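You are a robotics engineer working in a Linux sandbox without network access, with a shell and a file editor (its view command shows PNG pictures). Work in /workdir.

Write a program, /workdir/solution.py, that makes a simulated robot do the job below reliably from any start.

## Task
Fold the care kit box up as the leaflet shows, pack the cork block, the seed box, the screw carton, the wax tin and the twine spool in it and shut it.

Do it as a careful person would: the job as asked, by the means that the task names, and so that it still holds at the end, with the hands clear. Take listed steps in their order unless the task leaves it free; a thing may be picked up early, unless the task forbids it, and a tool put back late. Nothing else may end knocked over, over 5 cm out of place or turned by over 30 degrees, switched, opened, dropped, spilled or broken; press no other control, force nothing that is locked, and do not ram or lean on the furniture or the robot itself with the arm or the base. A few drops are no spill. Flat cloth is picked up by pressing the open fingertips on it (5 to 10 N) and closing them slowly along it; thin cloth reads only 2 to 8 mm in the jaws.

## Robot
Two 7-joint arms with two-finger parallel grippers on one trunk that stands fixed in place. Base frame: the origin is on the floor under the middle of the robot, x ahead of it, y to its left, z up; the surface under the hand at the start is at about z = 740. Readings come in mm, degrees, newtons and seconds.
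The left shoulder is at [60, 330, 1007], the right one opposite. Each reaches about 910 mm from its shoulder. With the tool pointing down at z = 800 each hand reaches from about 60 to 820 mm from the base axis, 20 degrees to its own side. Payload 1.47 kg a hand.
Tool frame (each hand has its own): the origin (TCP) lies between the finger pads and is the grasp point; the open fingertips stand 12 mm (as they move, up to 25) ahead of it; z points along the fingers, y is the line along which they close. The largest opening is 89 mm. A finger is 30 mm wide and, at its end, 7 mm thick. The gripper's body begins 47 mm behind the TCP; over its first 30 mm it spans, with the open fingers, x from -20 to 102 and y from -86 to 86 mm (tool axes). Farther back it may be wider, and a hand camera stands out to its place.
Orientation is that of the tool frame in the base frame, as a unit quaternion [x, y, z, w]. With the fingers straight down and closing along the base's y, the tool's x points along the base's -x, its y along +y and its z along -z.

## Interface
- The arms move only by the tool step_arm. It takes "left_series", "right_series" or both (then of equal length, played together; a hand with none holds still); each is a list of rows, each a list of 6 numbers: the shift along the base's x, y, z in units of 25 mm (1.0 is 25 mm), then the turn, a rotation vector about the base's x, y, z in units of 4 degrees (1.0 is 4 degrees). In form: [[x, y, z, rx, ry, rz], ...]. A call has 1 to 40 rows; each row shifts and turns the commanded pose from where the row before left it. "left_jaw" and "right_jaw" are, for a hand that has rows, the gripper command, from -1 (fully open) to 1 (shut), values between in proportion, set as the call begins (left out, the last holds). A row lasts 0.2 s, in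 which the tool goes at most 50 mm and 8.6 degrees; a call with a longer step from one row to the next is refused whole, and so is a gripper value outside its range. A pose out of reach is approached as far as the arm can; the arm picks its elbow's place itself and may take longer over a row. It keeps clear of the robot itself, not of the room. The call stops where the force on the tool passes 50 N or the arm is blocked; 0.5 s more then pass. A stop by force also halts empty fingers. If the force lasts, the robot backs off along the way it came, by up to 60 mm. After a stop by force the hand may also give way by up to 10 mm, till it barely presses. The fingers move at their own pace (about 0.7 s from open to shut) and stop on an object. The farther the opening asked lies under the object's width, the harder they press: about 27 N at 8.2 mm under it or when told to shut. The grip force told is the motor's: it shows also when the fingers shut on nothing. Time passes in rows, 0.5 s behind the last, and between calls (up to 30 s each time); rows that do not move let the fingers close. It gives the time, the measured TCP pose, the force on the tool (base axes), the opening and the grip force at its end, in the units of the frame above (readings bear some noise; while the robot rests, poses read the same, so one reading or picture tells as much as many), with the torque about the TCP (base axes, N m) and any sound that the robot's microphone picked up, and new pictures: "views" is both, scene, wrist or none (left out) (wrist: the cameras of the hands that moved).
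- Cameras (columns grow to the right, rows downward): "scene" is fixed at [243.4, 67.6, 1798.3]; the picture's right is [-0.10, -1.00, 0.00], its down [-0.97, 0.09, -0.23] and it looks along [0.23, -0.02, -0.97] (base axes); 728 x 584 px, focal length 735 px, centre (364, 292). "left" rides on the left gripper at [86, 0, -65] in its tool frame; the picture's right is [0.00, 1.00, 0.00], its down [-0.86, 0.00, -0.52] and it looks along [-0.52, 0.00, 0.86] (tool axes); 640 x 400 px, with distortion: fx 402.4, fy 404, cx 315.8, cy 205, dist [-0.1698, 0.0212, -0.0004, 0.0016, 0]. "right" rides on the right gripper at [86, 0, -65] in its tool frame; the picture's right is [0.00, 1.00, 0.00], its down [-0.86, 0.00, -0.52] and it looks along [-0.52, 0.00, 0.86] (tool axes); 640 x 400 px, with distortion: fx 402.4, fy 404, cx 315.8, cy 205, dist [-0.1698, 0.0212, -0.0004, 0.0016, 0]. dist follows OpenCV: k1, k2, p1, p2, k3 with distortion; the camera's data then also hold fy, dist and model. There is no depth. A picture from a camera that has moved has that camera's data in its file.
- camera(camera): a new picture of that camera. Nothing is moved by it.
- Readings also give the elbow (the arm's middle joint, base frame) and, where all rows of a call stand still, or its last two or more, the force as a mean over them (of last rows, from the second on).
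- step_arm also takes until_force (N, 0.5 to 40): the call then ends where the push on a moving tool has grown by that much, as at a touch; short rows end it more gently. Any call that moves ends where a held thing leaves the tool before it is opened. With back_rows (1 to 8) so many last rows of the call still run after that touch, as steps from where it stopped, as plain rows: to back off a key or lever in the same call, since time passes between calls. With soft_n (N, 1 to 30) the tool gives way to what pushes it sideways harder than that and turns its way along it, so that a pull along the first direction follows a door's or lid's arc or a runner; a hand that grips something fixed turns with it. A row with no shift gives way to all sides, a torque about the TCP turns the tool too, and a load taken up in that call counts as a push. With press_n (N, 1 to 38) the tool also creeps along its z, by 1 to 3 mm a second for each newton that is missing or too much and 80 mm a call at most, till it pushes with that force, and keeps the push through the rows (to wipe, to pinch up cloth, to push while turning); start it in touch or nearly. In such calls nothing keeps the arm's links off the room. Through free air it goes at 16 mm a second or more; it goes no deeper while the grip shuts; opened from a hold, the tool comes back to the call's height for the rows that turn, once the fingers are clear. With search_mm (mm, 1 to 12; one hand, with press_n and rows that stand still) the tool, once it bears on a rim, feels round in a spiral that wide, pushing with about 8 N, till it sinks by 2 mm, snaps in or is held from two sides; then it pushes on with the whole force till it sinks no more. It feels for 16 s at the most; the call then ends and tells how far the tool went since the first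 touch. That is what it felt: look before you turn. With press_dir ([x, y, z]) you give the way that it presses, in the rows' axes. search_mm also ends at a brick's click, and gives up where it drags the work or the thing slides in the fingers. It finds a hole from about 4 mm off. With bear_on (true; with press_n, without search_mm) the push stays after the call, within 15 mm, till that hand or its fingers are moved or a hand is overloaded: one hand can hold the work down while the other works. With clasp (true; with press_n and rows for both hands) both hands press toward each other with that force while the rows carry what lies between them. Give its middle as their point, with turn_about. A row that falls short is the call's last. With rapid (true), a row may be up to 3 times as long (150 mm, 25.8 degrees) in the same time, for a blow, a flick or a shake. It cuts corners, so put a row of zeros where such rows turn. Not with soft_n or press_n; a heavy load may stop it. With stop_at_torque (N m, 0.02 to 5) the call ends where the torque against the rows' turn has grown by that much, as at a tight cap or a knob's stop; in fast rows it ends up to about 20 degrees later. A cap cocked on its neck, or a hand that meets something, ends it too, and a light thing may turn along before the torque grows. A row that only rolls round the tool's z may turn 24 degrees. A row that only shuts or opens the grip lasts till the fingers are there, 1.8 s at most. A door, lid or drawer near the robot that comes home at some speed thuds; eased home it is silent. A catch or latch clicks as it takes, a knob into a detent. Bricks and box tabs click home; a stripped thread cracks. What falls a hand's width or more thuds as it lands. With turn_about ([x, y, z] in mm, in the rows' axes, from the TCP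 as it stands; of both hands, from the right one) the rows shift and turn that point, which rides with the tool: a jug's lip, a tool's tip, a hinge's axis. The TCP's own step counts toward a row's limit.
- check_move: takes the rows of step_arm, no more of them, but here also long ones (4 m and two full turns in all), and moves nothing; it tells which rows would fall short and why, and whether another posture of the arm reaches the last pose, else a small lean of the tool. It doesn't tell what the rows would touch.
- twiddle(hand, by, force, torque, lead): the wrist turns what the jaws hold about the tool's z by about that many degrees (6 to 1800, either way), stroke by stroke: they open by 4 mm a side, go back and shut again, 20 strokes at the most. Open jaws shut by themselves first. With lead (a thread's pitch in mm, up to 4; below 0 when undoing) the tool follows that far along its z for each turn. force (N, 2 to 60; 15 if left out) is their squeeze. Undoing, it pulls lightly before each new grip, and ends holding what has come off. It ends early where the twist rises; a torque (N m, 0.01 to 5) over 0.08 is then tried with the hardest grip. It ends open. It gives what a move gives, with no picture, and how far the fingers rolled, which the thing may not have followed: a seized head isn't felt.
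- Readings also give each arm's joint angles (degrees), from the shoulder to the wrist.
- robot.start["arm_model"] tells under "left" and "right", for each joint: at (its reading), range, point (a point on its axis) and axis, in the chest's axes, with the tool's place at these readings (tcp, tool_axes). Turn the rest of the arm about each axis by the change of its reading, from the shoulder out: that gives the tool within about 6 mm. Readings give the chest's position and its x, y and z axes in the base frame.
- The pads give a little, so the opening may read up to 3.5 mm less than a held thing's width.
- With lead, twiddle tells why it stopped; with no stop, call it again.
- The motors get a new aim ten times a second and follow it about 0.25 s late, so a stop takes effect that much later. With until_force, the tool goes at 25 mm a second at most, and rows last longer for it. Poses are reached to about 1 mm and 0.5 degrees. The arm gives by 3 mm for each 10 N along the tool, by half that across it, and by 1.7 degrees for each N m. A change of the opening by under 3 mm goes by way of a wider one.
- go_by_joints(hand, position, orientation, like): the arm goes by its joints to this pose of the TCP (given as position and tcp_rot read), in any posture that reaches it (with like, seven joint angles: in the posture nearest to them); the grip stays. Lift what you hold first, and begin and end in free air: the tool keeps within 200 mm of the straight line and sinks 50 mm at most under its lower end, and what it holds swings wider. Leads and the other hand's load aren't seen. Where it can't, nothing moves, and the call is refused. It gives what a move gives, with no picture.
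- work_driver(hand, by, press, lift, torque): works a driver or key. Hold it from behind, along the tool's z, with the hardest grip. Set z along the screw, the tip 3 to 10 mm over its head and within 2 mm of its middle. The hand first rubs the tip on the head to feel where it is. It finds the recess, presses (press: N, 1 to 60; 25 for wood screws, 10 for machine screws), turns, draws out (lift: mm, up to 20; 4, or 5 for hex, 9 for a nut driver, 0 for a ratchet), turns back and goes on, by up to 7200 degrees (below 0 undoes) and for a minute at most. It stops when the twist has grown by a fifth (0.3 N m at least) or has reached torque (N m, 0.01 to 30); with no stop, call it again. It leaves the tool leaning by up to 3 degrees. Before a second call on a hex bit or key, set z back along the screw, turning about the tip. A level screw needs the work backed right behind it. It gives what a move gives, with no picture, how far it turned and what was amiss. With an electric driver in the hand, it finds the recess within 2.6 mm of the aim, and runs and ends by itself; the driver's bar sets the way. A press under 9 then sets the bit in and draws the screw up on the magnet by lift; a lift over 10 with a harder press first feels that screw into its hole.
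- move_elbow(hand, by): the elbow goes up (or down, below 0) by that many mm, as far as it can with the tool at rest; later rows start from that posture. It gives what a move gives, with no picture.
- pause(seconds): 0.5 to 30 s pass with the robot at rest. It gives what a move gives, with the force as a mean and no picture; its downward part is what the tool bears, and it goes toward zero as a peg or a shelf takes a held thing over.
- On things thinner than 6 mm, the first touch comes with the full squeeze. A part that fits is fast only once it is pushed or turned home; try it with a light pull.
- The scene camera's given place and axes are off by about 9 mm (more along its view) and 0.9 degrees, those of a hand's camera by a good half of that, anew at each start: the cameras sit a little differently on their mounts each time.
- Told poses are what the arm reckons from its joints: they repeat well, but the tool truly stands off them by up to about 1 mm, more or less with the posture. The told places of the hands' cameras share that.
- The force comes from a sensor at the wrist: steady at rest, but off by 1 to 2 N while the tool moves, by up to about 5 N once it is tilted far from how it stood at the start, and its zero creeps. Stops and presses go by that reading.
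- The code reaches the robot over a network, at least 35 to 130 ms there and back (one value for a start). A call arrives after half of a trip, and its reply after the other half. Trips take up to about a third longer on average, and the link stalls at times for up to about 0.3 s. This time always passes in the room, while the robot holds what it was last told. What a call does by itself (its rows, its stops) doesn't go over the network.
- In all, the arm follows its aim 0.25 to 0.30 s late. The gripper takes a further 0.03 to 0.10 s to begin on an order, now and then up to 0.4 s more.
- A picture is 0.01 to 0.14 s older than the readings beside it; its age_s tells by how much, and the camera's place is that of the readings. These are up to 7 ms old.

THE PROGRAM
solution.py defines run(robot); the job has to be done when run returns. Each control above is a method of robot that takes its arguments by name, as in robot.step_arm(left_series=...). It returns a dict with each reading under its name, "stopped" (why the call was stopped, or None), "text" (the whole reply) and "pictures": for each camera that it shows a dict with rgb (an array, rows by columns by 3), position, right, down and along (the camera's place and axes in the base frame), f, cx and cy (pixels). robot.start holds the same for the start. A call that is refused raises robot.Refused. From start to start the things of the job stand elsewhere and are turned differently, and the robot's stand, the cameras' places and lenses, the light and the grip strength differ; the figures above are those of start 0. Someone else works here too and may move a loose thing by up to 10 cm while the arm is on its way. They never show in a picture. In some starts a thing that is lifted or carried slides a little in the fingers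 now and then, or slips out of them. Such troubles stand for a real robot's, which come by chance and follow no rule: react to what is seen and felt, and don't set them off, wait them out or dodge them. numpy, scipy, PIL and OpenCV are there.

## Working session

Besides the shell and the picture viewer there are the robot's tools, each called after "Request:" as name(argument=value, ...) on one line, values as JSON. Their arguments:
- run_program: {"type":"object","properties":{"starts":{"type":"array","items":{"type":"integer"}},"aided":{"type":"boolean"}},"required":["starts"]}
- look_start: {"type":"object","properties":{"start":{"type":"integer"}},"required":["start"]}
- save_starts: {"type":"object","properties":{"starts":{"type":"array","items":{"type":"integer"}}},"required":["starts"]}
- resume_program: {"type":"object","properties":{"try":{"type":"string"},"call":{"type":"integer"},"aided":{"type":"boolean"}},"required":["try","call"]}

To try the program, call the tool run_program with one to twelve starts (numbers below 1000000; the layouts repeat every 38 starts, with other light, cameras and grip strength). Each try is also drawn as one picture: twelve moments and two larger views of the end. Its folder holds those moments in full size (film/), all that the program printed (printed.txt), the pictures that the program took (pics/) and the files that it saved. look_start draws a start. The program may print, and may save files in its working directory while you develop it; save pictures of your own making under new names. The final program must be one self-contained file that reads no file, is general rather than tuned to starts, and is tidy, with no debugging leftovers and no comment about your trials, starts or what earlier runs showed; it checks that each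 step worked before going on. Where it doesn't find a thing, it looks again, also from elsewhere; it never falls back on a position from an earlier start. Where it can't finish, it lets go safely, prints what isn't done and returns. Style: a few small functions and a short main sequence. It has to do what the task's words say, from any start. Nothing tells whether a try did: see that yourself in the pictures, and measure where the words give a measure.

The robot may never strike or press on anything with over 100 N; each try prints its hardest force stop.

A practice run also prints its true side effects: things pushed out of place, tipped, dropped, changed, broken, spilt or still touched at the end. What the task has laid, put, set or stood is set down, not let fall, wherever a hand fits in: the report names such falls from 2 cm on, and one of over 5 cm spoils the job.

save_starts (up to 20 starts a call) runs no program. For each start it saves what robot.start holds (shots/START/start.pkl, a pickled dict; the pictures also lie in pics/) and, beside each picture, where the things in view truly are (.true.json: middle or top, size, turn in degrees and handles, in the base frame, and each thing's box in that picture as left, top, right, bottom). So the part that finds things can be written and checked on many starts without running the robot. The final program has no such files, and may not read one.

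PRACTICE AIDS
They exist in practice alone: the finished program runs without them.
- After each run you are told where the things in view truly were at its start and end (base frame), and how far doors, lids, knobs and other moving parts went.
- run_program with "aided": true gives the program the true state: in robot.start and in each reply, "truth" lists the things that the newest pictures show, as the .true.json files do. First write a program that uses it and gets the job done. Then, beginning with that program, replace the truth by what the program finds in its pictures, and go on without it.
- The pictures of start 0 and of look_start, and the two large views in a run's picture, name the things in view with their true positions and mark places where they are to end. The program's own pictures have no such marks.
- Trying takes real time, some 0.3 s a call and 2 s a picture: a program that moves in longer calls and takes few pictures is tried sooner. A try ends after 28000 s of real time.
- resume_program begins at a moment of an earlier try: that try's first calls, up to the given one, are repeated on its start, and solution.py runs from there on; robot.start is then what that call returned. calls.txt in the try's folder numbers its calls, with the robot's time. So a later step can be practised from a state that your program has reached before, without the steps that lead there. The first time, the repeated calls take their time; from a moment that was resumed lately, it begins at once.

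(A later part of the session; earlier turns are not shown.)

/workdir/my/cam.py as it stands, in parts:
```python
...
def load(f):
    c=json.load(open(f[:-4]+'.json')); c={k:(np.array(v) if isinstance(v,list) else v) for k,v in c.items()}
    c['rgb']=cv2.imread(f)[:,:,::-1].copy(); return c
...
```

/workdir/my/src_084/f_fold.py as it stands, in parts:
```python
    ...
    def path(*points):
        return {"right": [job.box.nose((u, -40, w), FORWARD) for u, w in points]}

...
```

View /workdir/runs/085_start434/film.png

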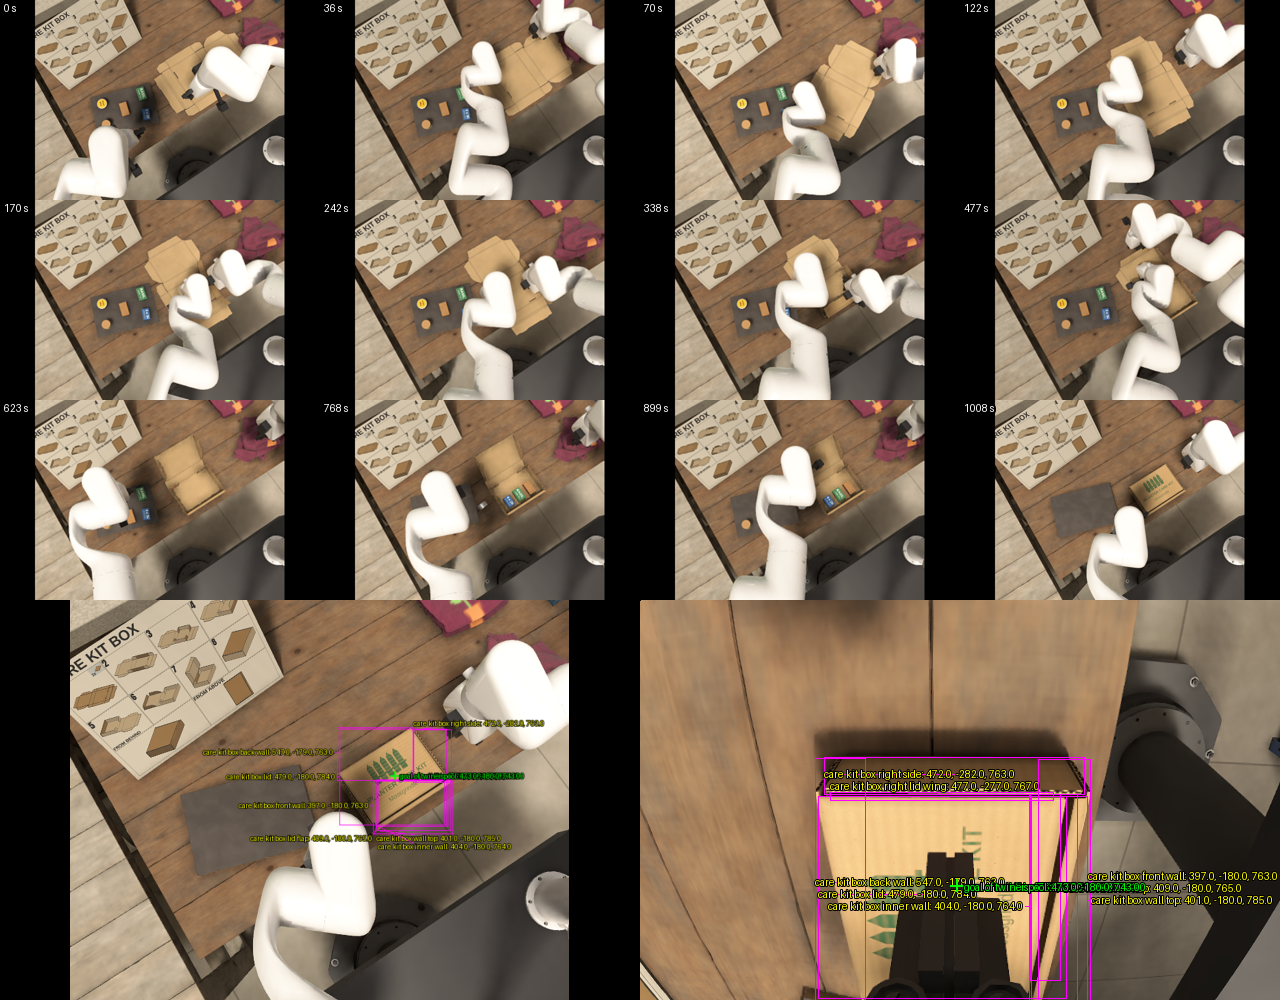

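```bash
cd /workdir && for s in 434 430 427; do echo == $s; awk '{print $4}' runs/085_start$s/calls.txt | sort | uniq -c | sort -rn | tr '\n' ';'; echo; ls runs/085_start$s/pics | grep png | tr '\n' ' '; echo; done; grep -n "^def " solution.py | tail -60
```

```text
== 434
    464 step_arm;    114 camera;     32 move_elbow;      2 go_by_joints;      1 pause;
000_left.png 000_right.png 000_scene.png 004_right.png 007_right.png 009_right.png 012_right.png 015_left.png 017_left.png 020_left.png 024_left.png 028_left.png 040_right.png 057_right.png 073_right.png 088_right.png 104_right.png 117_right.png 129_right.png 132_left.png 135_right.png 140_right.png 145_right.png 158_right.png 163_left.png 167_left.png 178_left.png 182_left.png 187_left.png 197_left.png 202_right.png 207_right.png 218_right.png 223_right.png 229_right.png 239_right.png 244_right.png 250_right.png 261_left.png 277_right.png 286_right.png 290_left.png 294_left.png 299_left.png 305_right.png 310_right.png 316_right.png 322_right.png 327_right.png 338_right.png 343_right.png 348_right.png 350_right.png 361_right.png 363_right.png 367_left.png 372_left.png 381_left.png 387_right.png 409_right.png 419_right.png 422_right.png 425_left.png 428_left.png 437_right.png 440_left.png 443_left.png 456_left.png 459_right.png 463_left.png 475_left.png 479_right.png 483_left.png 495_left.png 498_right.png 502_left.png 514_right.png 517_left.png 519_left.png 521_left.png 523_left.png 525_left.png 528_left.png 532_left.png 535_left.png 538_left.png 541_left.png 547_right.png 550_left.png 552_left.png 554_left.png 557_left.png 559_left.png 561_left.png 564_left.png 567_left.png 570_left.png 573_left.png 579_right.png 582_left.png 585_left.png 587_left.png 589_left.png 591_left.png 593_left.png 596_left.png 599_left.png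 602_left.png 612_right.png 615_left.png 618_left.png 630_left.png 633_right.png 637_left.png 650_left.png 653_right.png 671_right.png 
== 430
    346 step_arm;     84 camera;     27 move_elbow;      4 go_by_joints;      1 pause;
000_left.png 000_right.png 000_scene.png 004_right.png 007_right.png 009_right.png 012_right.png 015_left.png 017_left.png 020_left.png 024_left.png 028_left.png 034_right.png 036_right.png 039_right.png 042_right.png 046_left.png 048_left.png 051_left.png 054_left.png 058_left.png 071_right.png 084_right.png 087_left.png 091_right.png 095_right.png 101_right.png 114_right.png 119_left.png 124_left.png 135_left.png 139_left.png 144_left.png 154_left.png 159_right.png 165_right.png 176_right.png 181_right.png 187_right.png 197_right.png 202_right.png 208_right.png 219_left.png 235_right.png 245_right.png 248_left.png 253_left.png 258_left.png 264_right.png 269_right.png 274_right.png 279_right.png 283_right.png 294_right.png 299_right.png 305_right.png 307_right.png 318_right.png 320_right.png 324_left.png 328_left.png 338_left.png 343_right.png 365_right.png 375_right.png 378_right.png 381_left.png 383_left.png 386_left.png 396_right.png 399_left.png 402_left.png 415_left.png 418_right.png 422_left.png 435_left.png 438_right.png 442_left.png 454_left.png 458_right.png 462_left.png 474_left.png 477_right.png 481_left.png 494_left.png 497_right.png 515_right.png 
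== 427
    329 step_arm;     71 camera;      3 move_elbow;      2 go_by_joints;      1 pause;
000_left.png 000_right.png 000_scene.png 004_right.png 007_right.png 009_right.png 012_right.png 015_left.png 018_left.png 020_left.png 024_left.png 028_left.png 044_right.png 057_right.png 061_left.png 063_right.png 066_right.png 071_right.png 083_right.png 088_left.png 093_left.png 104_left.png 109_left.png 114_left.png 124_left.png 129_right.png 133_right.png 143_right.png 147_right.png 152_right.png 161_right.png 166_right.png 170_right.png 181_left.png 198_right.png 208_right.png 211_left.png 216_left.png 221_left.png 226_right.png 230_right.png 235_right.png 240_right.png 244_right.png 254_right.png 258_right.png 263_right.png 265_right.png 275_right.png 277_right.png 281_left.png 286_left.png 296_left.png 300_right.png 322_right.png 331_right.png 334_right.png 338_left.png 341_left.png 353_left.png 357_right.png 361_left.png 373_left.png 377_right.png 382_left.png 395_left.png 398_right.png 402_left.png 414_left.png 418_right.png 422_left.png 434_left.png 437_right.png 456_right.png 
746:def place_blank(job):
758:def true_cameras(job):
767:def arc_rows(inward, radius, start, end, count):
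774:def pry_up(job, hand, edge, out, tool, radius, newtons, angle=45):
788:def panel_angle(job, view, hinge, out, length, least=66):
793:def fold_panel(job, view, panel, hinge, tool, length, top, wait, newtons=15):
817:def fold_side(job, hand):
826:def sweep_ear(job, hand, end, first=0, last=152, height=11):
841:def fold_ears(job, hand):
851:def crease_front_wall(job):
869:def astride(job, hand, gap, *points, tilt=0):
875:def raise_front_wall(job):
893:def roll_inner_wall(job):
905:def pinch_tabs_home(job):
922:def lock_front_wall(job):
934:def grip_front_wall(job):
940:def release_front_wall(job):
945:def slide_tray(job, goal):
958:def place_for_lid(job):
962:def place_for_packing(job):
966:def square_ear(job, hand):
974:def fold_wing(job, hand):
983:def fold_flap(job):
996:def lift_lid_by_flap(job):
1018:def push_back_wall_up(job):
1029:def back_wall_angle(job):
1034:def raise_back_wall(job):
1118:def painted(tints, colours, clipped=False):
1128:def likeness(view, shape, top, sides, frame, floor):
1149:def climb(score, frame):
1163:def floor_under(job, view, place):
1173:def fits(job, view, shape, top, sides, area):
1187:def spot(job, view, good):
1207:def note_goods(job):
1224:def look_for(job, good):
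1236:def neighbours(job, good):
1243:def crowding(shape, centre, tool, around):
1250:def grasp_axes(job, good):
1267:def above(good, tool, height):
1271:def require_held(job, good):
1276:def aim(job, good):
1294:def draw_clear(job, good, tool):
1318:def pick(job, good, tool, gap):
1330:def carry(job, good, path, mm=25):
1336:def route(job, good):
1350:def put(job, good):
1366:def confirm_packed(job, good):
1379:def confirm_tray(job):
1387:def pack(job, name):
1409:def lid_finger(job, angle, along=57, lean=0):
1414:def front_fingers(job, point, lean):
1419:def brace_front_wall(job):
1425:def swing_lid_over(job):
1436:def tuck_flap(job):
1450:def press_lid_home(job):
1459:def is_shut(job):
1470:def shut_lid(job):
1481:def let_go(job):
1496:def insist(job, placing, step, tries=8):
1528:def run(robot):
```

```bash
cd /workdir && python3 - <<'E'
from PIL import Image, ImageDraw
import json
d='runs/085_start434/pics/'
names='502_left 514_right 517_left 519_left 521_left 523_left 525_left 528_left 532_left 538_left 547_right 550_left 552_left 557_left 564_left 573_left 579_right 582_left 585_left 593_left 599_left 602_left 612_right 615_left'.split()
W,H=400,250
im=Image.new('RGB',(W*4,H*6))
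for i,n in enumerate(names):
    t=Image.open(d+n+'.png').convert('RGB').resize((W,H))
    ImageDraw.Draw(t).text((4,4),n,fill=(255,0,255))
    im.paste(t,(W*(i%4),H*(i//4)))
im.save('my/sheet_434.png')
E
sed -n 1180,1408p solution.py
```

```text
    for i, j in sorted(peaks, key=lambda peak: -blobs[tuple(peak)])[:4]:
        floor = floor_under(job, view, Frame(*cells[i, j, :2]))
        for yaw in (0,) if shape.round else (0, 60, 120):
            start = Frame(*cells[i, j, :2], yaw)
            yield *climb(lambda frame: likeness(view, shape, top, sides, frame, floor), start), floor


def spot(job, view, good):
    """Find the good in a picture, upright anywhere or fallen near where the hand last had it; keep the best sight."""
    colours = cv2.GaussianBlur(view.rgb, (0, 0), 1)
    tints, clipped = tint(colours) - job.ground.wood[view.hand], colours[..., 0] > 247
    others = [other for other in job.goods.values() if other.frame and other is not good]
    table = np.array([(job.ground.edge - 30, 820), (-440, 560)])
    guesses = [(good.shapes[0], (0, 0, 0), table)]
    if good.touched:
        area = np.clip(good.touched.origin[:2, None] + (-130, 130), table[:, :1], table[:, 1:])
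        guesses += [(shape, (0, 0, 0), area) for shape in good.shapes[1:]]
    for shape, shift, area in guesses + [(good.shapes[0], shift, table) for shift in TOP_SHIFTS]:
        if any(shift) and good.quality > CLEARLY:
            break
        top, sides = painted(tints - shift, shape.top, clipped), painted(tints, shape.sides)
        for quality, frame, floor in fits(job, view, shape, top, sides, area):
            is_taken = any(frame.is_near(other.frame, 24, 360) for other in others if other.touched or any(shift))
            if not is_taken and quality > max(good.quality, TOP_SHIFTS.get(shift, 0.57)):
                good.frame, good.shape, good.floor, good.quality = frame, shape, floor, quality


def note_goods(job):
    """Look with the left hand for the goods that are in doubt, the spool first: in glare it is like the tin."""
    view = job.rig.look("left")
    for good in reversed(job.goods.values()):
        if good.quality <= CLEARLY:
            spot(job, view, good)


# ---------------------------------------------------------------- packing

CARRY = 58
ROOF = 40             # a good must be lower than this for the lid to shut
TIGHT = 9             # of the room that the fingers like to have, they can do without this much
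THINNEST = 16         # of the goods, should one have fallen on its side
OVERLOOK = [(430, 150, 180), (440, 270, -160), (450, -100, 180), (520, 100, -90), (520, 100, 90)]


def look_for(job, good):
    """Look where the hand last had the good, over the board and elsewhere, noting the other goods on the way."""
    last = [good.touched] if good.touched else []
    places = [(at.x, at.y, bearing(at.origin - SHOULDER["left"]) - 140) for at in last] + OVERLOOK
    for k, (x, y, azimuth) in enumerate(places):
        if good.quality > CLEARLY and (k > 1 or all(other.frame for other in job.goods.values())):
            break
        job.rig.move(job.rig.swing("left", *ROOM.tips((x, y, 230), down(azimuth)), clear=LOOK), gap=89)
        note_goods(job)
    require(good.frame, "the %s is not to be seen" % good.name)


def neighbours(job, good):
    """Points on the outlines of the other goods and of the box's walls."""
    outlines = [other.frame.point(share * other.shape.rim + (1 - share) * np.roll(other.shape.rim, 1, 0))
                for other in job.goods.values() if other.frame and other is not good for share in (0.25, 0.5, 0.75, 1)]
    return np.vstack(outlines + [job.box.point(WALLS)])


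def crowding(shape, centre, tool, around):
    """How far the things around reach into the room that a good and the fingers beside it like to have."""
    x, y, _ = np.abs((around - centre) @ tool).T
    return max(np.minimum(HALF_FINGER + TIGHT - x, shape.width / 2 + 19 + TIGHT - y).max(),
               np.minimum(shape.length / 2 - x, shape.width / 2 - y).max())


def grasp_axes(job, good):
    """Tool axes that grip the good's width, with fingers and camera clear of what stands around."""
    centre, around = good.frame.origin, neighbours(job, good)
    arm = bearing(centre - SHOULDER["left"])

    def option(azimuth):
        rolled = np.clip(wrap(azimuth - arm), -168, 168)
        tool = down(arm + rolled)
        camera = centre + 115 * tool[:, 0]
        u, v, _ = job.box.local(camera)
        near = 5 * max(0, crowding(good.shape, centre, tool, around) - 3) + 5 * max(0, min(u - 50, 150 - abs(v)))
        return near + 2 * max(0, camera[0] - 660) + abs(wrap(azimuth - arm - rolled)) + abs(rolled + 125) / 20, tool

    azimuths = range(0, 360, 10) if good.shape.round else (good.frame.yaw, good.frame.yaw + 180)
    return min(map(option, azimuths), key=lambda pair: pair[0])[1]


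def above(good, tool, height):
    return ROOM.tips((good.frame.x, good.frame.y, height), tool)


def require_held(job, good):
    good.touched = Frame(*job.rig.tips("left")[:2])
    require(job.rig.gap("left") > THINNEST, "the %s is not in the hand" % good.name)


def aim(job, good):
    """Look at the good from close above, following it if it has been moved; give the tool axes to grip it with."""
    rig = job.rig
    for height in (100, 100, 140, 180):
        if not good.frame:
            look_for(job, good)
        expected, aimed = good.frame.origin, grasp_axes(job, good)
        rig.move(rig.swing("left", *above(good, aimed, LOOK), clear=LOOK), gap=89)
        rig.move({"left": [above(good, aimed, height)]})
        good.forget()
        note_goods(job)
        if good.frame and np.linalg.norm(good.frame.origin - expected) < 25:
            tool = grasp_axes(job, good)
            if tool[:, 0] @ aimed[:, 0] > 0.8:
                return tool
    raise Trouble("the %s doesn't show from close by" % good.name)


def draw_clear(job, good, tool):
    """Draw the good, under the shut fingertips, away from what leaves the fingers no room; a tall one keels over."""
    rig, centre, around = job.rig, good.frame.origin, neighbours(job, good)

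    def cost(shift):
        tight = sum(max(0, crowding(good.shape, centre + part * shift, tool, around)) for part in (0.3, 0.6, 1, 1, 1))
        way = -abs(shift @ tool[:, 1]) if good.shape.height > ROOF else np.linalg.norm(shift) / 10
        return tight + way + 4 * max(0, job.ground.edge + 50 - (centre + shift)[0])

    shift = min(np.vstack([length * CIRCLE for length in (8, 13, 19, 26, 36)]), key=cost)
    if good.has_balked():
        shift *= 1.6
    if good.floor == CARD:
        u = job.box.local(centre)[0]
        job.go("right", [(u, -121, TRAVEL), (u, -121, 25)], gap=0)
    touch = centre + 4 * unit(shift) - TABLE * UP
    rig.move({"left": [ROOM.tips(touch + TRAVEL * UP, tool)]}, gap=0)
    rig.attempt({"left": [ROOM.tips(touch + (good.floor + 8) * UP, tool)]}, mm=3, until_force=3)
    require(rig.tips("left")[2] > TABLE + good.floor + 12, "the %s is not where it was seen" % good.name)
    good.touched = good.balked = good.frame
    good.draws += 1
    rig.press("left", 6, -UP, [STILL] * 3 + [row(shift / 7)] * 8)


def pick(job, good, tool, gap):
    rig = job.rig
    rig.move({"left": [above(good, tool, CARRY)]}, gap=gap)
    rig.attempt({"left": [above(good, tool, good.floor + 2)]}, mm=5, until_force=6)
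    if rig.tips("left")[2] > TABLE + good.floor + good.shape.height - 6:
        good.balked = good.frame
        raise Trouble("the fingers don't get round the " + good.name)
    rig.grip("left", 0)
    require_held(job, good)
    carry(job, good, {"left": [above(good, tool, CARRY)]}, mm=15)


def carry(job, good, path, mm=25):
    stopped = job.rig.attempt(path, mm=mm)
    require_held(job, good)
    require(not stopped, stopped)


def route(job, good):
    """Two stops on the way to the box's left wall that keep the good from passing over the others."""
    start, end = job.box.local(good.frame.origin), np.array([good.slot[0], 110, 0])
    around = job.box.local(neighbours(job, good)[:-len(WALLS)])

    def cost(stops):
        way = np.vstack([np.linspace(a, b, 10) for a, b in zip([start, *stops], [*stops, end])])
        nearest = np.linalg.norm(way[:, None] - around, axis=2).min(1, initial=np.inf)
        return np.linalg.norm(np.diff(way, axis=0), axis=1) @ (1 + np.maximum(0, 35 - nearest[1:]))

    free = [(u, v, 0) for u in range(-40, 201, 30) for v in range(160, 461, 30) if v > 145 + 0.7 * u]
    return min(((first, (u, 160, 0)) for first in free for u in (-40, -10, 20)), key=cost)


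def put(job, good):
    """Carry the good low over the box's wall and set it down in its place, or else take it back."""
    rig, (u, v) = job.rig, good.slot
    home, stops = rig.pose("left"), [job.box.tips(stop + CARRY * UP, BACKWARD) for stop in route(job, good)]
    carry(job, good, {"left": [rig.shifted("left", position) for position, _ in stops]})
    carry(job, good, rig.swing("left", *stops[-1]))
    rig.raise_elbow("left")
    carry(job, good, {"left": [job.box.tips((u, across, CARRY), BACKWARD) for across in (110, v)]})
    rig.attempt({"left": [job.box.tips((u, v, 1), BACKWARD)]}, mm=4, until_force=5)
    require_held(job, good)
    if rig.tips("left")[2] > TABLE + 20:
        carry(job, good, rig.swing("left", *home, clear=CARRY))
        raise Trouble("the %s doesn't go down in the box" % good.name)
    rig.grip("left", rig.gap("left") + 8)


def confirm_packed(job, good):
    """Look at the good's place; a good that doesn't show clearly there is where the hand has felt it settle."""
    place = Frame(*job.box.point((*good.slot, 0))[:2], job.box.yaw)
    job.rise("left")
    job.go("left", [(*good.slot, 100)], BACKWARD, gap=89)
    good.forget()
    spot(job, job.rig.look("left"), good)
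    if good.quality <= CLEARLY:
        good.frame = place
    require(good.frame.is_near(place, 12, 360), "the %s doesn't stay in its place" % good.name)
    good.quality = 1.0


def confirm_tray(job):
    """Look at the box with the right hand while the left stands out of the light, then make way."""
    rig = job.rig
    rig.move({"left": [rig.lifted("left", LOOK), rig.shifted("left", job.box.tips((-20, 190, LOOK), BACKWARD)[0])]})
    job.confirm("right", 20, -130)
    rig.move(job.hover("right", 20, -280))


def pack(job, name):
    """Pack a good, first drawing it clear if need be; one that has fallen in and can't be taken up again stays in."""
    good = job.goods[name]
    confirm_tray(job)
    try:
        tool = aim(job, good)
        tight = crowding(good.shape, good.frame.origin, tool, neighbours(job, good))
        is_low, is_in = good.shape.height < ROOF, good.floor == CARD
        if is_low and tight < TIGHT and not good.has_balked():
            pick(job, good, tool, gap=good.shape.width + 17 - np.clip(tight, 1, TIGHT))
            put(job, good)
            confirm_packed(job, good)
        elif not (is_low and is_in) or good.draws < 4 and job.box.local(good.frame.origin)[1] > 30:
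            draw_clear(job, good, tool)
            raise Trouble("the %s can't be gripped where it lies" % good.name)
    except Trouble:
        good.forget()
        raise


# ---------------------------------------------------------------- shutting the lid
```

View /workdir/my/sheet_434.png

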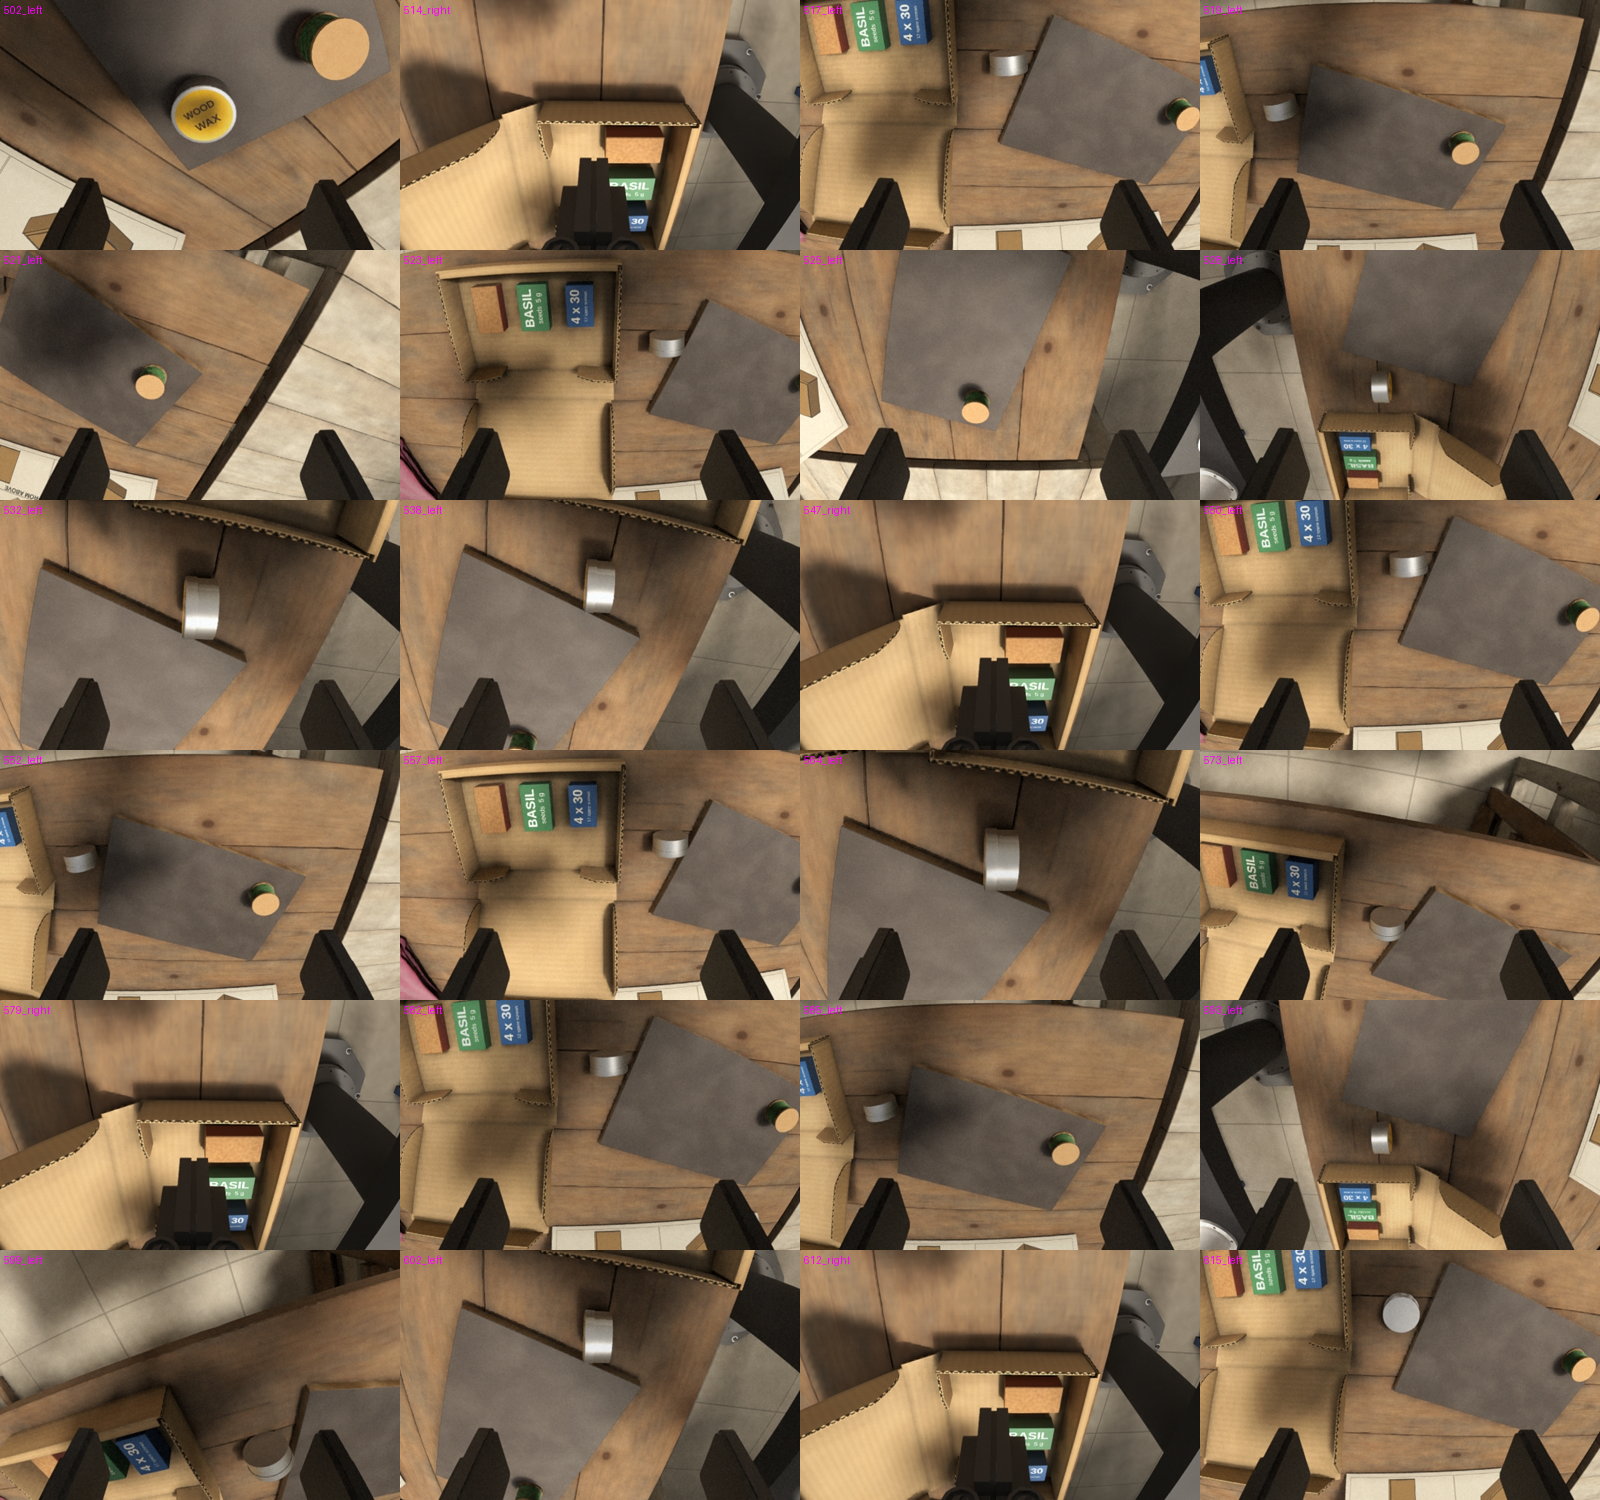

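```bash
cd /workdir && python3 - <<'E'
from PIL import Image, ImageDraw
import glob, os
W,H=400,250
rows=[]
for d in sorted(glob.glob('runs/085_start*')):
    names=sorted(os.path.basename(p)[:-4] for p in glob.glob(d+'/pics/*.png'))
    print(d[-3:], len(names), ' '.join(n[:3]+n[4].upper() for n in names[-26:]))
    lefts=[n for n in names if n.endswith('left')]
    rows.append((d,lefts[-1]))
extra=[('runs/085_start434','618_left'),('runs/085_start434','630_left')]
im=Image.new('RGB',(W*4,H*3))
for i,(d,n) in enumerate(rows+extra):
    t=Image.open(f'{d}/pics/{n}.png').convert('RGB').resize((W,H))
    ImageDraw.Draw(t).text((4,4),d[-3:]+' '+n,fill=(255,0,255))
    im.paste(t,(W*(i%4),H*(i//4)))
im.save('my/sheet_085_packed.png')
names='000_scene 004_right 007_right 009_right 012_right 015_left 017_left 020_left 024_left 028_left 034_right 036_right 039_right 042_right 046_left 048_left 051_left 054_left 058_left 071_right 378_right 381_left 383_left 386_left 396_right 399_left 402_left 415_left'.split()
im=Image.new('RGB',(W*4,H*7))
for i,n in enumerate(names):
    t=Image.open(f'runs/085_start430/pics/{n}.png').convert('RGB').resize((W,H))
    ImageDraw.Draw(t).text((4,4),n,fill=(255,0,255))
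    im.paste(t,(W*(i%4),H*(i//4)))
im.save('my/sheet_430.png')
E
```

```text
424 73 260R 262R 267L 271L 281L 285R 307R 317R 320R 323L 326L 339L 342R 346L 359L 362R 366L 379L 382R 387L 400L 403R 407L 420L 423R 441R
427 74 275R 277R 281L 286L 296L 300R 322R 331R 334R 338L 341L 353L 357R 361L 373L 377R 382L 395L 398R 402L 414L 418R 422L 434L 437R 456R
429 75 284R 286R 291L 295L 305L 309R 331R 340R 343R 347L 351L 363L 367R 372L 384L 387R 392L 404L 407R 413L 425L 428R 433L 445L 448R 466R
430 87 338L 343R 365R 375R 378R 381L 383L 386L 396R 399L 402L 415L 418R 422L 435L 438R 442L 454L 458R 462L 474L 477R 481L 494L 497R 515R
431 74 273R 275R 280L 284L 294L 298R 320R 329R 332R 337L 342L 355L 358R 362L 375L 378R 382L 395L 398R 402L 415L 418R 422L 435L 438R 456R
434 117 557L 559L 561L 564L 567L 570L 573L 579R 582L 585L 587L 589L 591L 593L 596L 599L 602L 612R 615L 618L 630L 633R 637L 650L 653R 671R
437 77 286L 296L 300R 322R 332R 336R 340L 343L 356L 360R 364L 377L 381R 385L 395R 398L 401L 413L 418R 422L 434L 438R 442L 454L 457R 476R
442 78 291L 295R 318R 327R 330R 334L 336L 339L 348R 351L 355L 367L 370R 375L 387L 390R 395L 407L 410R 414L 427L 430R 434L 447L 450R 468R
445 74 272R 274R 279L 283L 293L 297R 319R 328R 332R 335L 339L 352L 355R 359L 372L 375R 379L 392L 395R 399L 412L 415R 419L 432L 435R 453R
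450 75 282R 287L 291L 301L 306R 328R 339R 343R 346L 349L 352L 364L 368R 372L 384L 388R 393L 407L 410R 414L 427L 430R 434L 446L 449R 468R
```

View /workdir/my/sheet_085_packed.png

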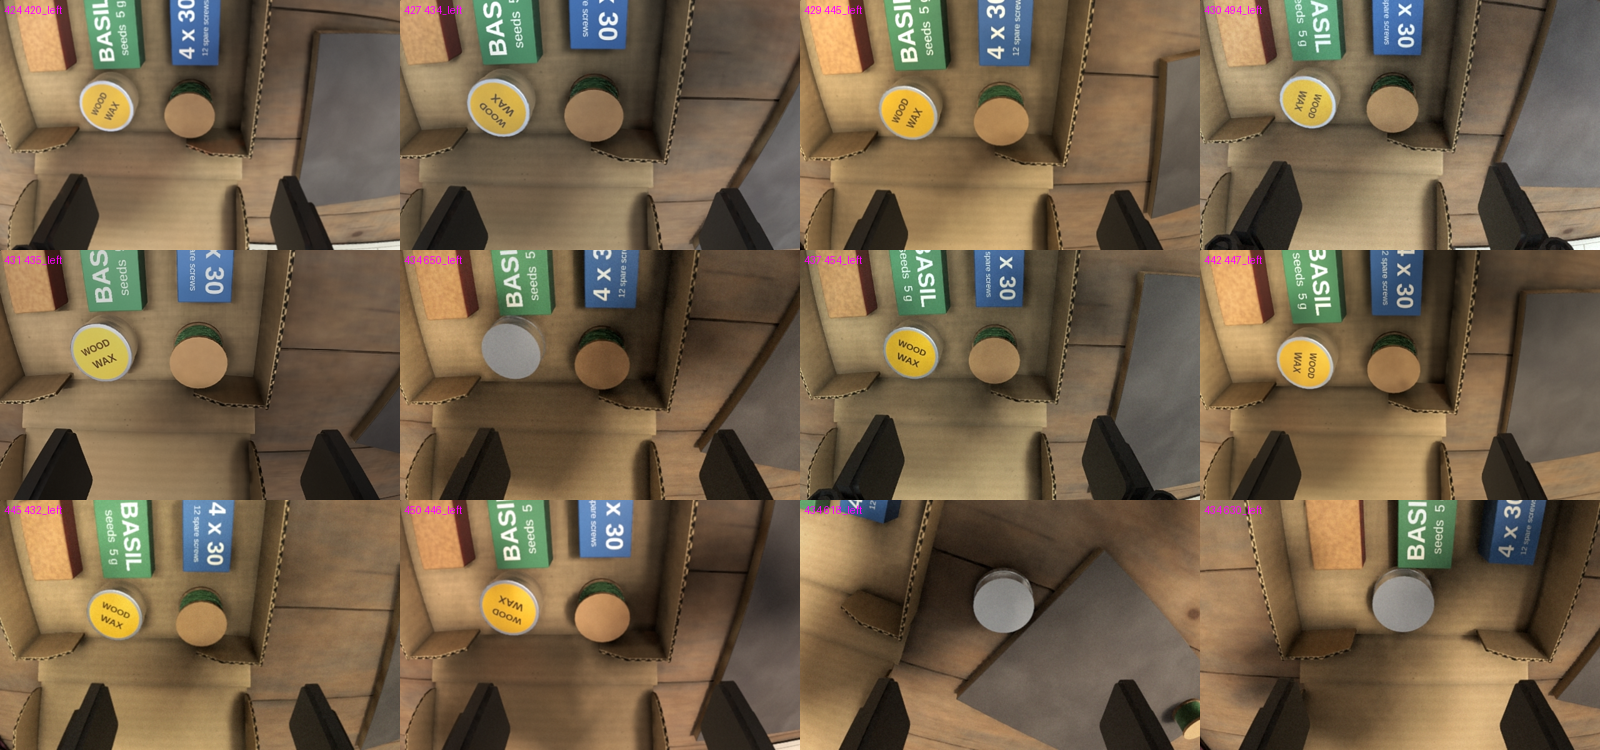

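View /workdir/my/sheet_430.png

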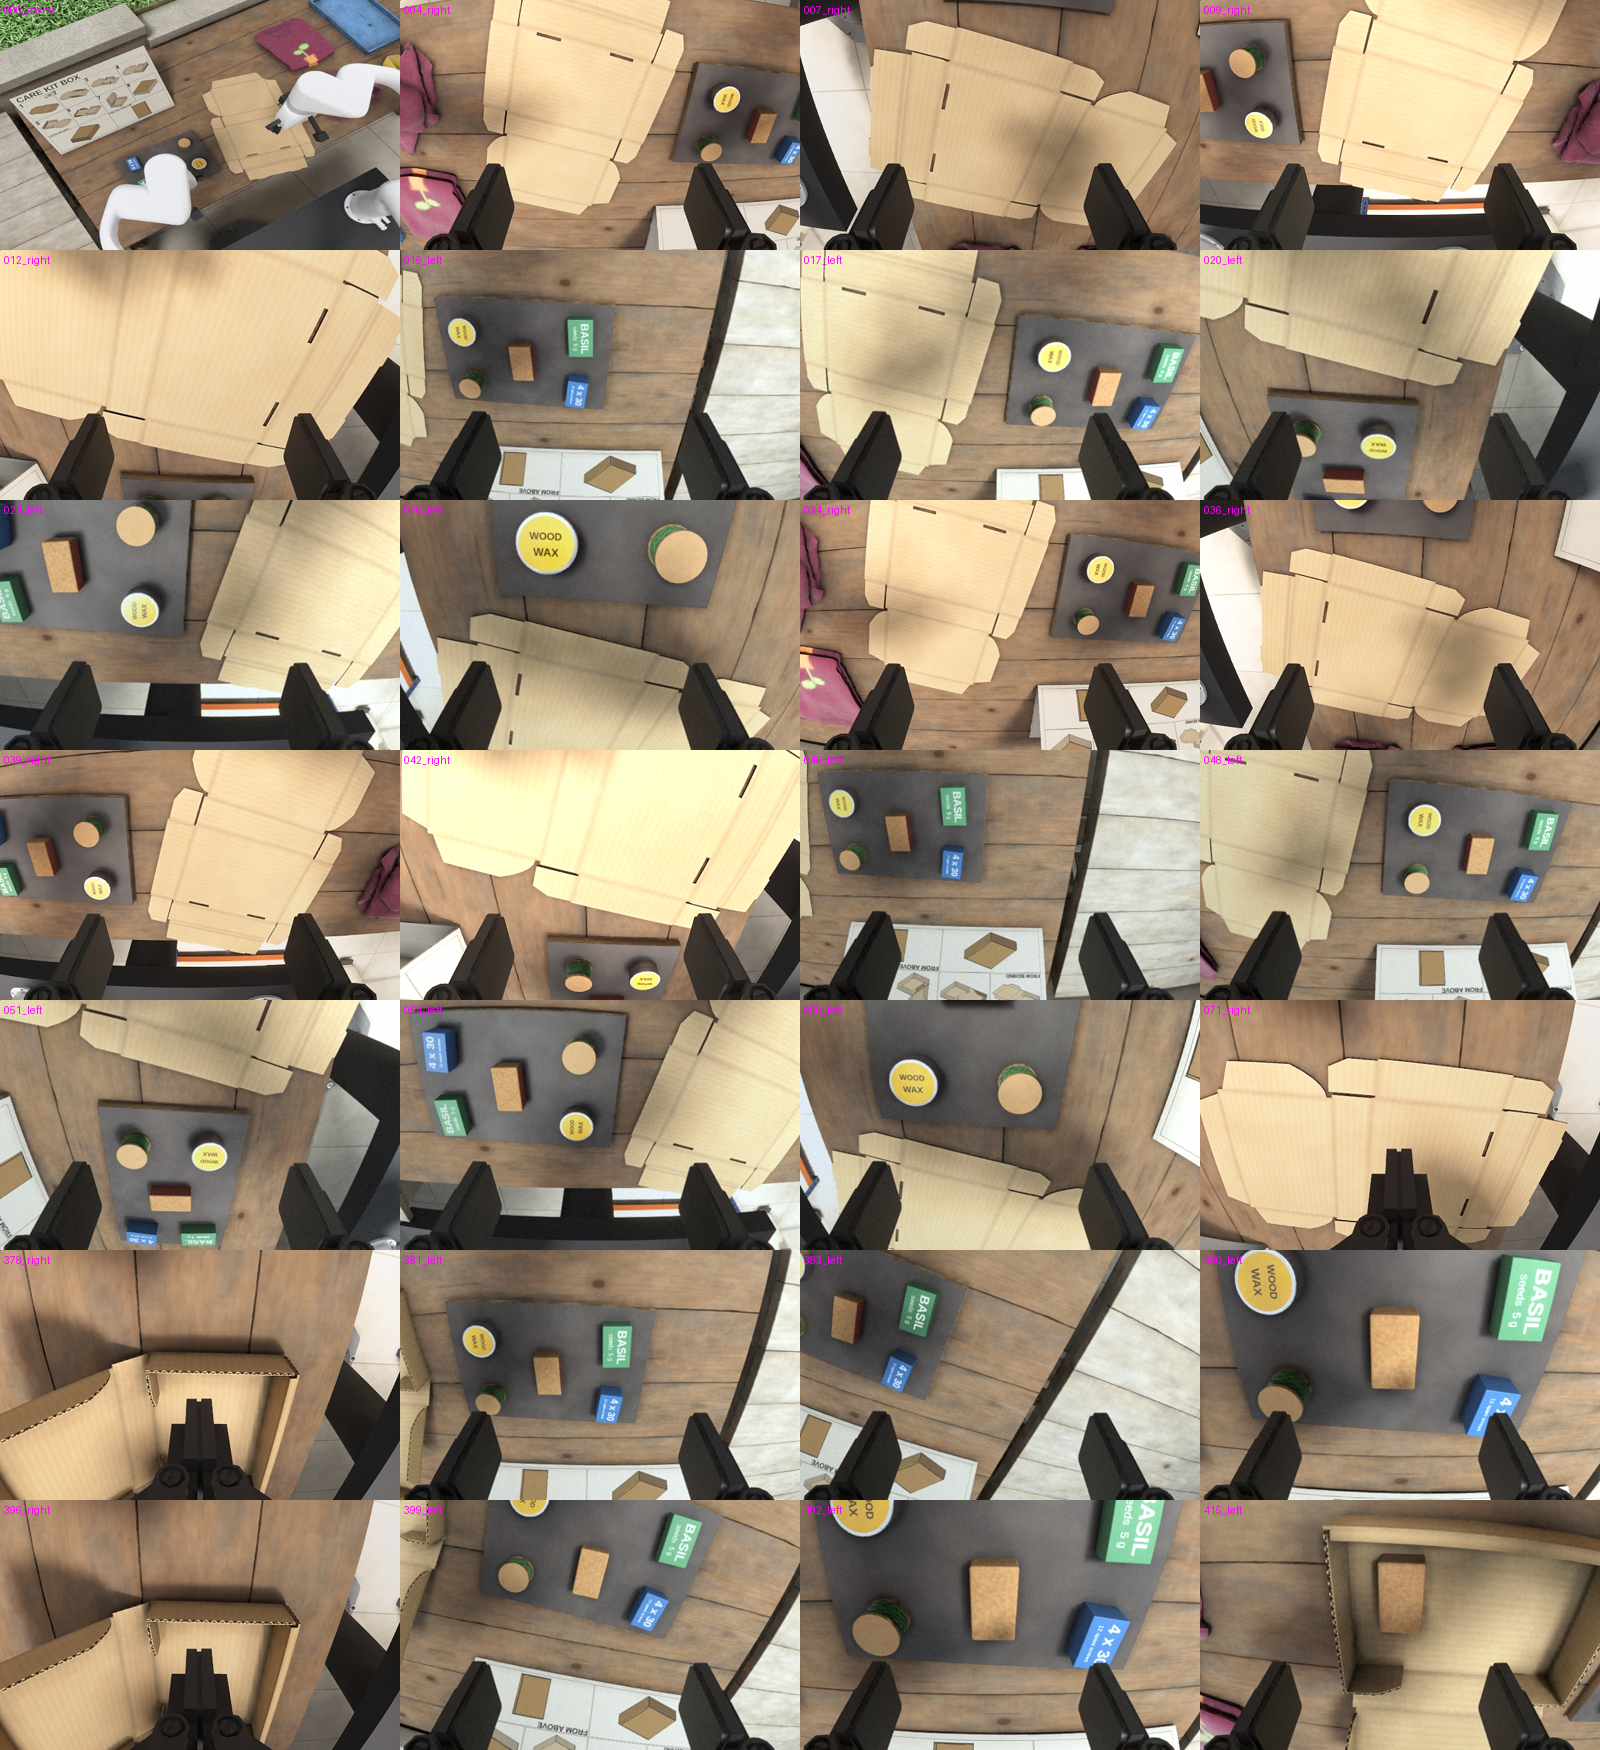

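```bash
cd /workdir && python3 - <<'E'
from PIL import Image, ImageDraw
W,H=533,333
items=[('430','386_left'),('430','399_left'),('430','402_left'),('437','385_left'),('437','398_left'),('437','401_left'),('442','339_left'),('442','351_left'),('442','355_left')]
im=Image.new('RGB',(W*3,H*3))
for i,(s,n) in enumerate(items):
    t=Image.open(f'runs/085_start{s}/pics/{n}.png').convert('RGB').resize((W,H))
    ImageDraw.Draw(t).text((4,4),s+' '+n,fill=(255,0,255))
    im.paste(t,(W*(i%3),H*(i//3)))
im.save('my/sheet_repicks.png')
import json
for s,n in items:
    j=json.load(open(f'runs/085_start{s}/pics/{n}.json'))
    print(s,n,j.get('position'))
E
for s in 430 437 442 434; do echo == $s; grep -n "" runs/085_start$s/calls.txt | awk -F: '{print $2}' | awk -v s=$s '(s==430&&$1>=340&&$1<=372)||(s==437&&$1>=340&&$1<=372)||(s==442&&$1>=300&&$1<=335)||(s==434&&$1>=452&&$1<=474)' | awk '{printf "%s:%s:%s  ", $1,$2,$4}'; echo; done
```

```text
430 386_left [436.8, 87.2, 928.6]
430 399_left [437.2, 68.9, 1059.2]
430 402_left [457.4, 84.3, 928.3]
437 385_left [508.0, 30.5, 927.9]
437 398_left [425.1, 95.2, 1058.6]
437 401_left [497.1, -68.8, 929.0]
442 339_left [478.2, 76.1, 928.8]
442 351_left [479.7, 68.9, 1058.8]
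442 355_left [495.9, 78.9, 928.0]
== 430
340:585.5:step_arm  341:588.7:step_arm  342:591.4:step_arm  343:592.6:step_arm  344:595.0:step_arm  345:595.8:step_arm  346:597.6:step_arm  347:599.3:step_arm  348:599.4:camera  349:601.0:step_arm  350:603.4:step_arm  351:603.5:camera  352:605.2:step_arm  353:606.2:step_arm  354:606.3:camera  355:607.5:step_arm  356:609.9:step_arm  357:611.7:step_arm  358:612.9:step_arm  359:615.5:step_arm  360:616.9:step_arm  361:619.5:step_arm  362:623.1:step_arm  363:624.7:step_arm  364:625.8:step_arm  365:627.4:step_arm  366:627.4:camera  367:631.1:step_arm  368:632.6:step_arm  369:632.7:camera  370:634.3:step_arm  371:636.3:step_arm  372:637.3:step_arm  
== 437
340:619.8:step_arm  341:621.6:step_arm  342:622.9:step_arm  343:625.5:step_arm  344:626.4:step_arm  345:628.0:step_arm  346:629.6:step_arm  347:629.8:camera  348:631.5:step_arm  349:634.5:step_arm  350:634.6:camera  351:637.6:step_arm  352:638.7:step_arm  353:638.8:camera  354:640.6:step_arm  355:643.1:step_arm  356:644.7:step_arm  357:646.0:step_arm  358:647.5:step_arm  359:650.5:step_arm  360:652.4:step_arm  361:656.2:step_arm  362:657.8:step_arm  363:658.9:step_arm  364:659.9:step_arm  365:660.0:camera  366:662.0:step_arm  367:663.6:step_arm  368:664.6:move_elbow  369:664.7:camera  370:666.4:step_arm  371:669.2:step_arm  372:670.4:step_arm  
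== 442
300:541.8:step_arm  301:544.2:step_arm  302:545.0:step_arm  303:546.8:step_arm  304:548.4:step_arm  305:548.5:camera  306:550.2:step_arm  307:552.6:step_arm  308:552.6:camera  309:554.4:step_arm  310:555.6:step_arm  311:555.6:camera  312:556.8:step_arm  313:559.2:step_arm  314:560.8:step_arm  315:562.1:step_arm  316:564.7:step_arm  317:566.0:step_arm  318:568.6:step_arm  319:572.4:step_arm  320:574.0:step_arm  321:575.0:step_arm  322:575.9:step_arm  323:576.0:camera  324:578.9:step_arm  325:580.5:step_arm  326:580.5:camera  327:582.2:step_arm  328:584.0:step_arm  329:585.0:step_arm  330:585.1:camera  331:586.4:step_arm  332:588.9:step_arm  333:590.5:step_arm  334:591.7:step_arm  335:594.5:step_arm  
== 434
452:727.4:step_arm  453:729.9:step_arm  454:731.7:step_arm  455:733.7:step_arm  456:737.7:step_arm  457:738.9:step_arm  458:740.9:step_arm  459:741.7:step_arm  460:742.9:step_arm  461:744.6:step_arm  462:744.7:camera  463:746.3:step_arm  464:748.5:step_arm  465:748.5:camera  466:750.9:step_arm  467:751.0:camera  468:753.0:step_arm  469:753.1:camera  470:756.8:step_arm  471:756.9:camera  472:761.3:step_arm  473:761.4:camera  474:767.4:step_arm  
```

View /workdir/my/sheet_repicks.png

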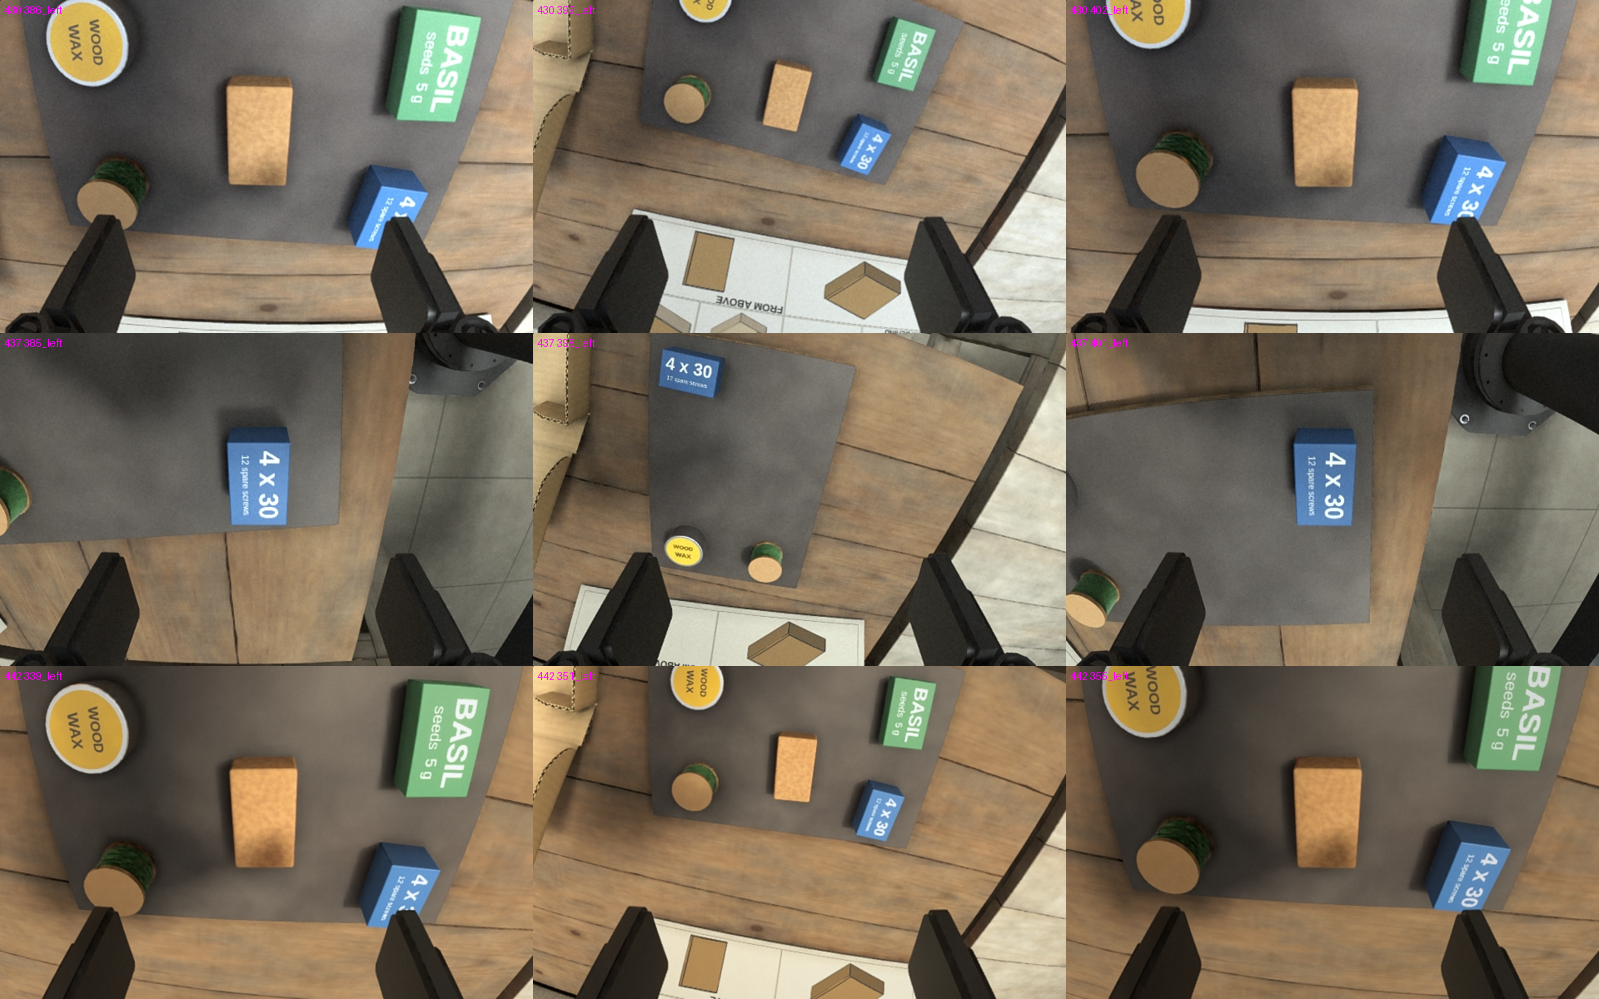

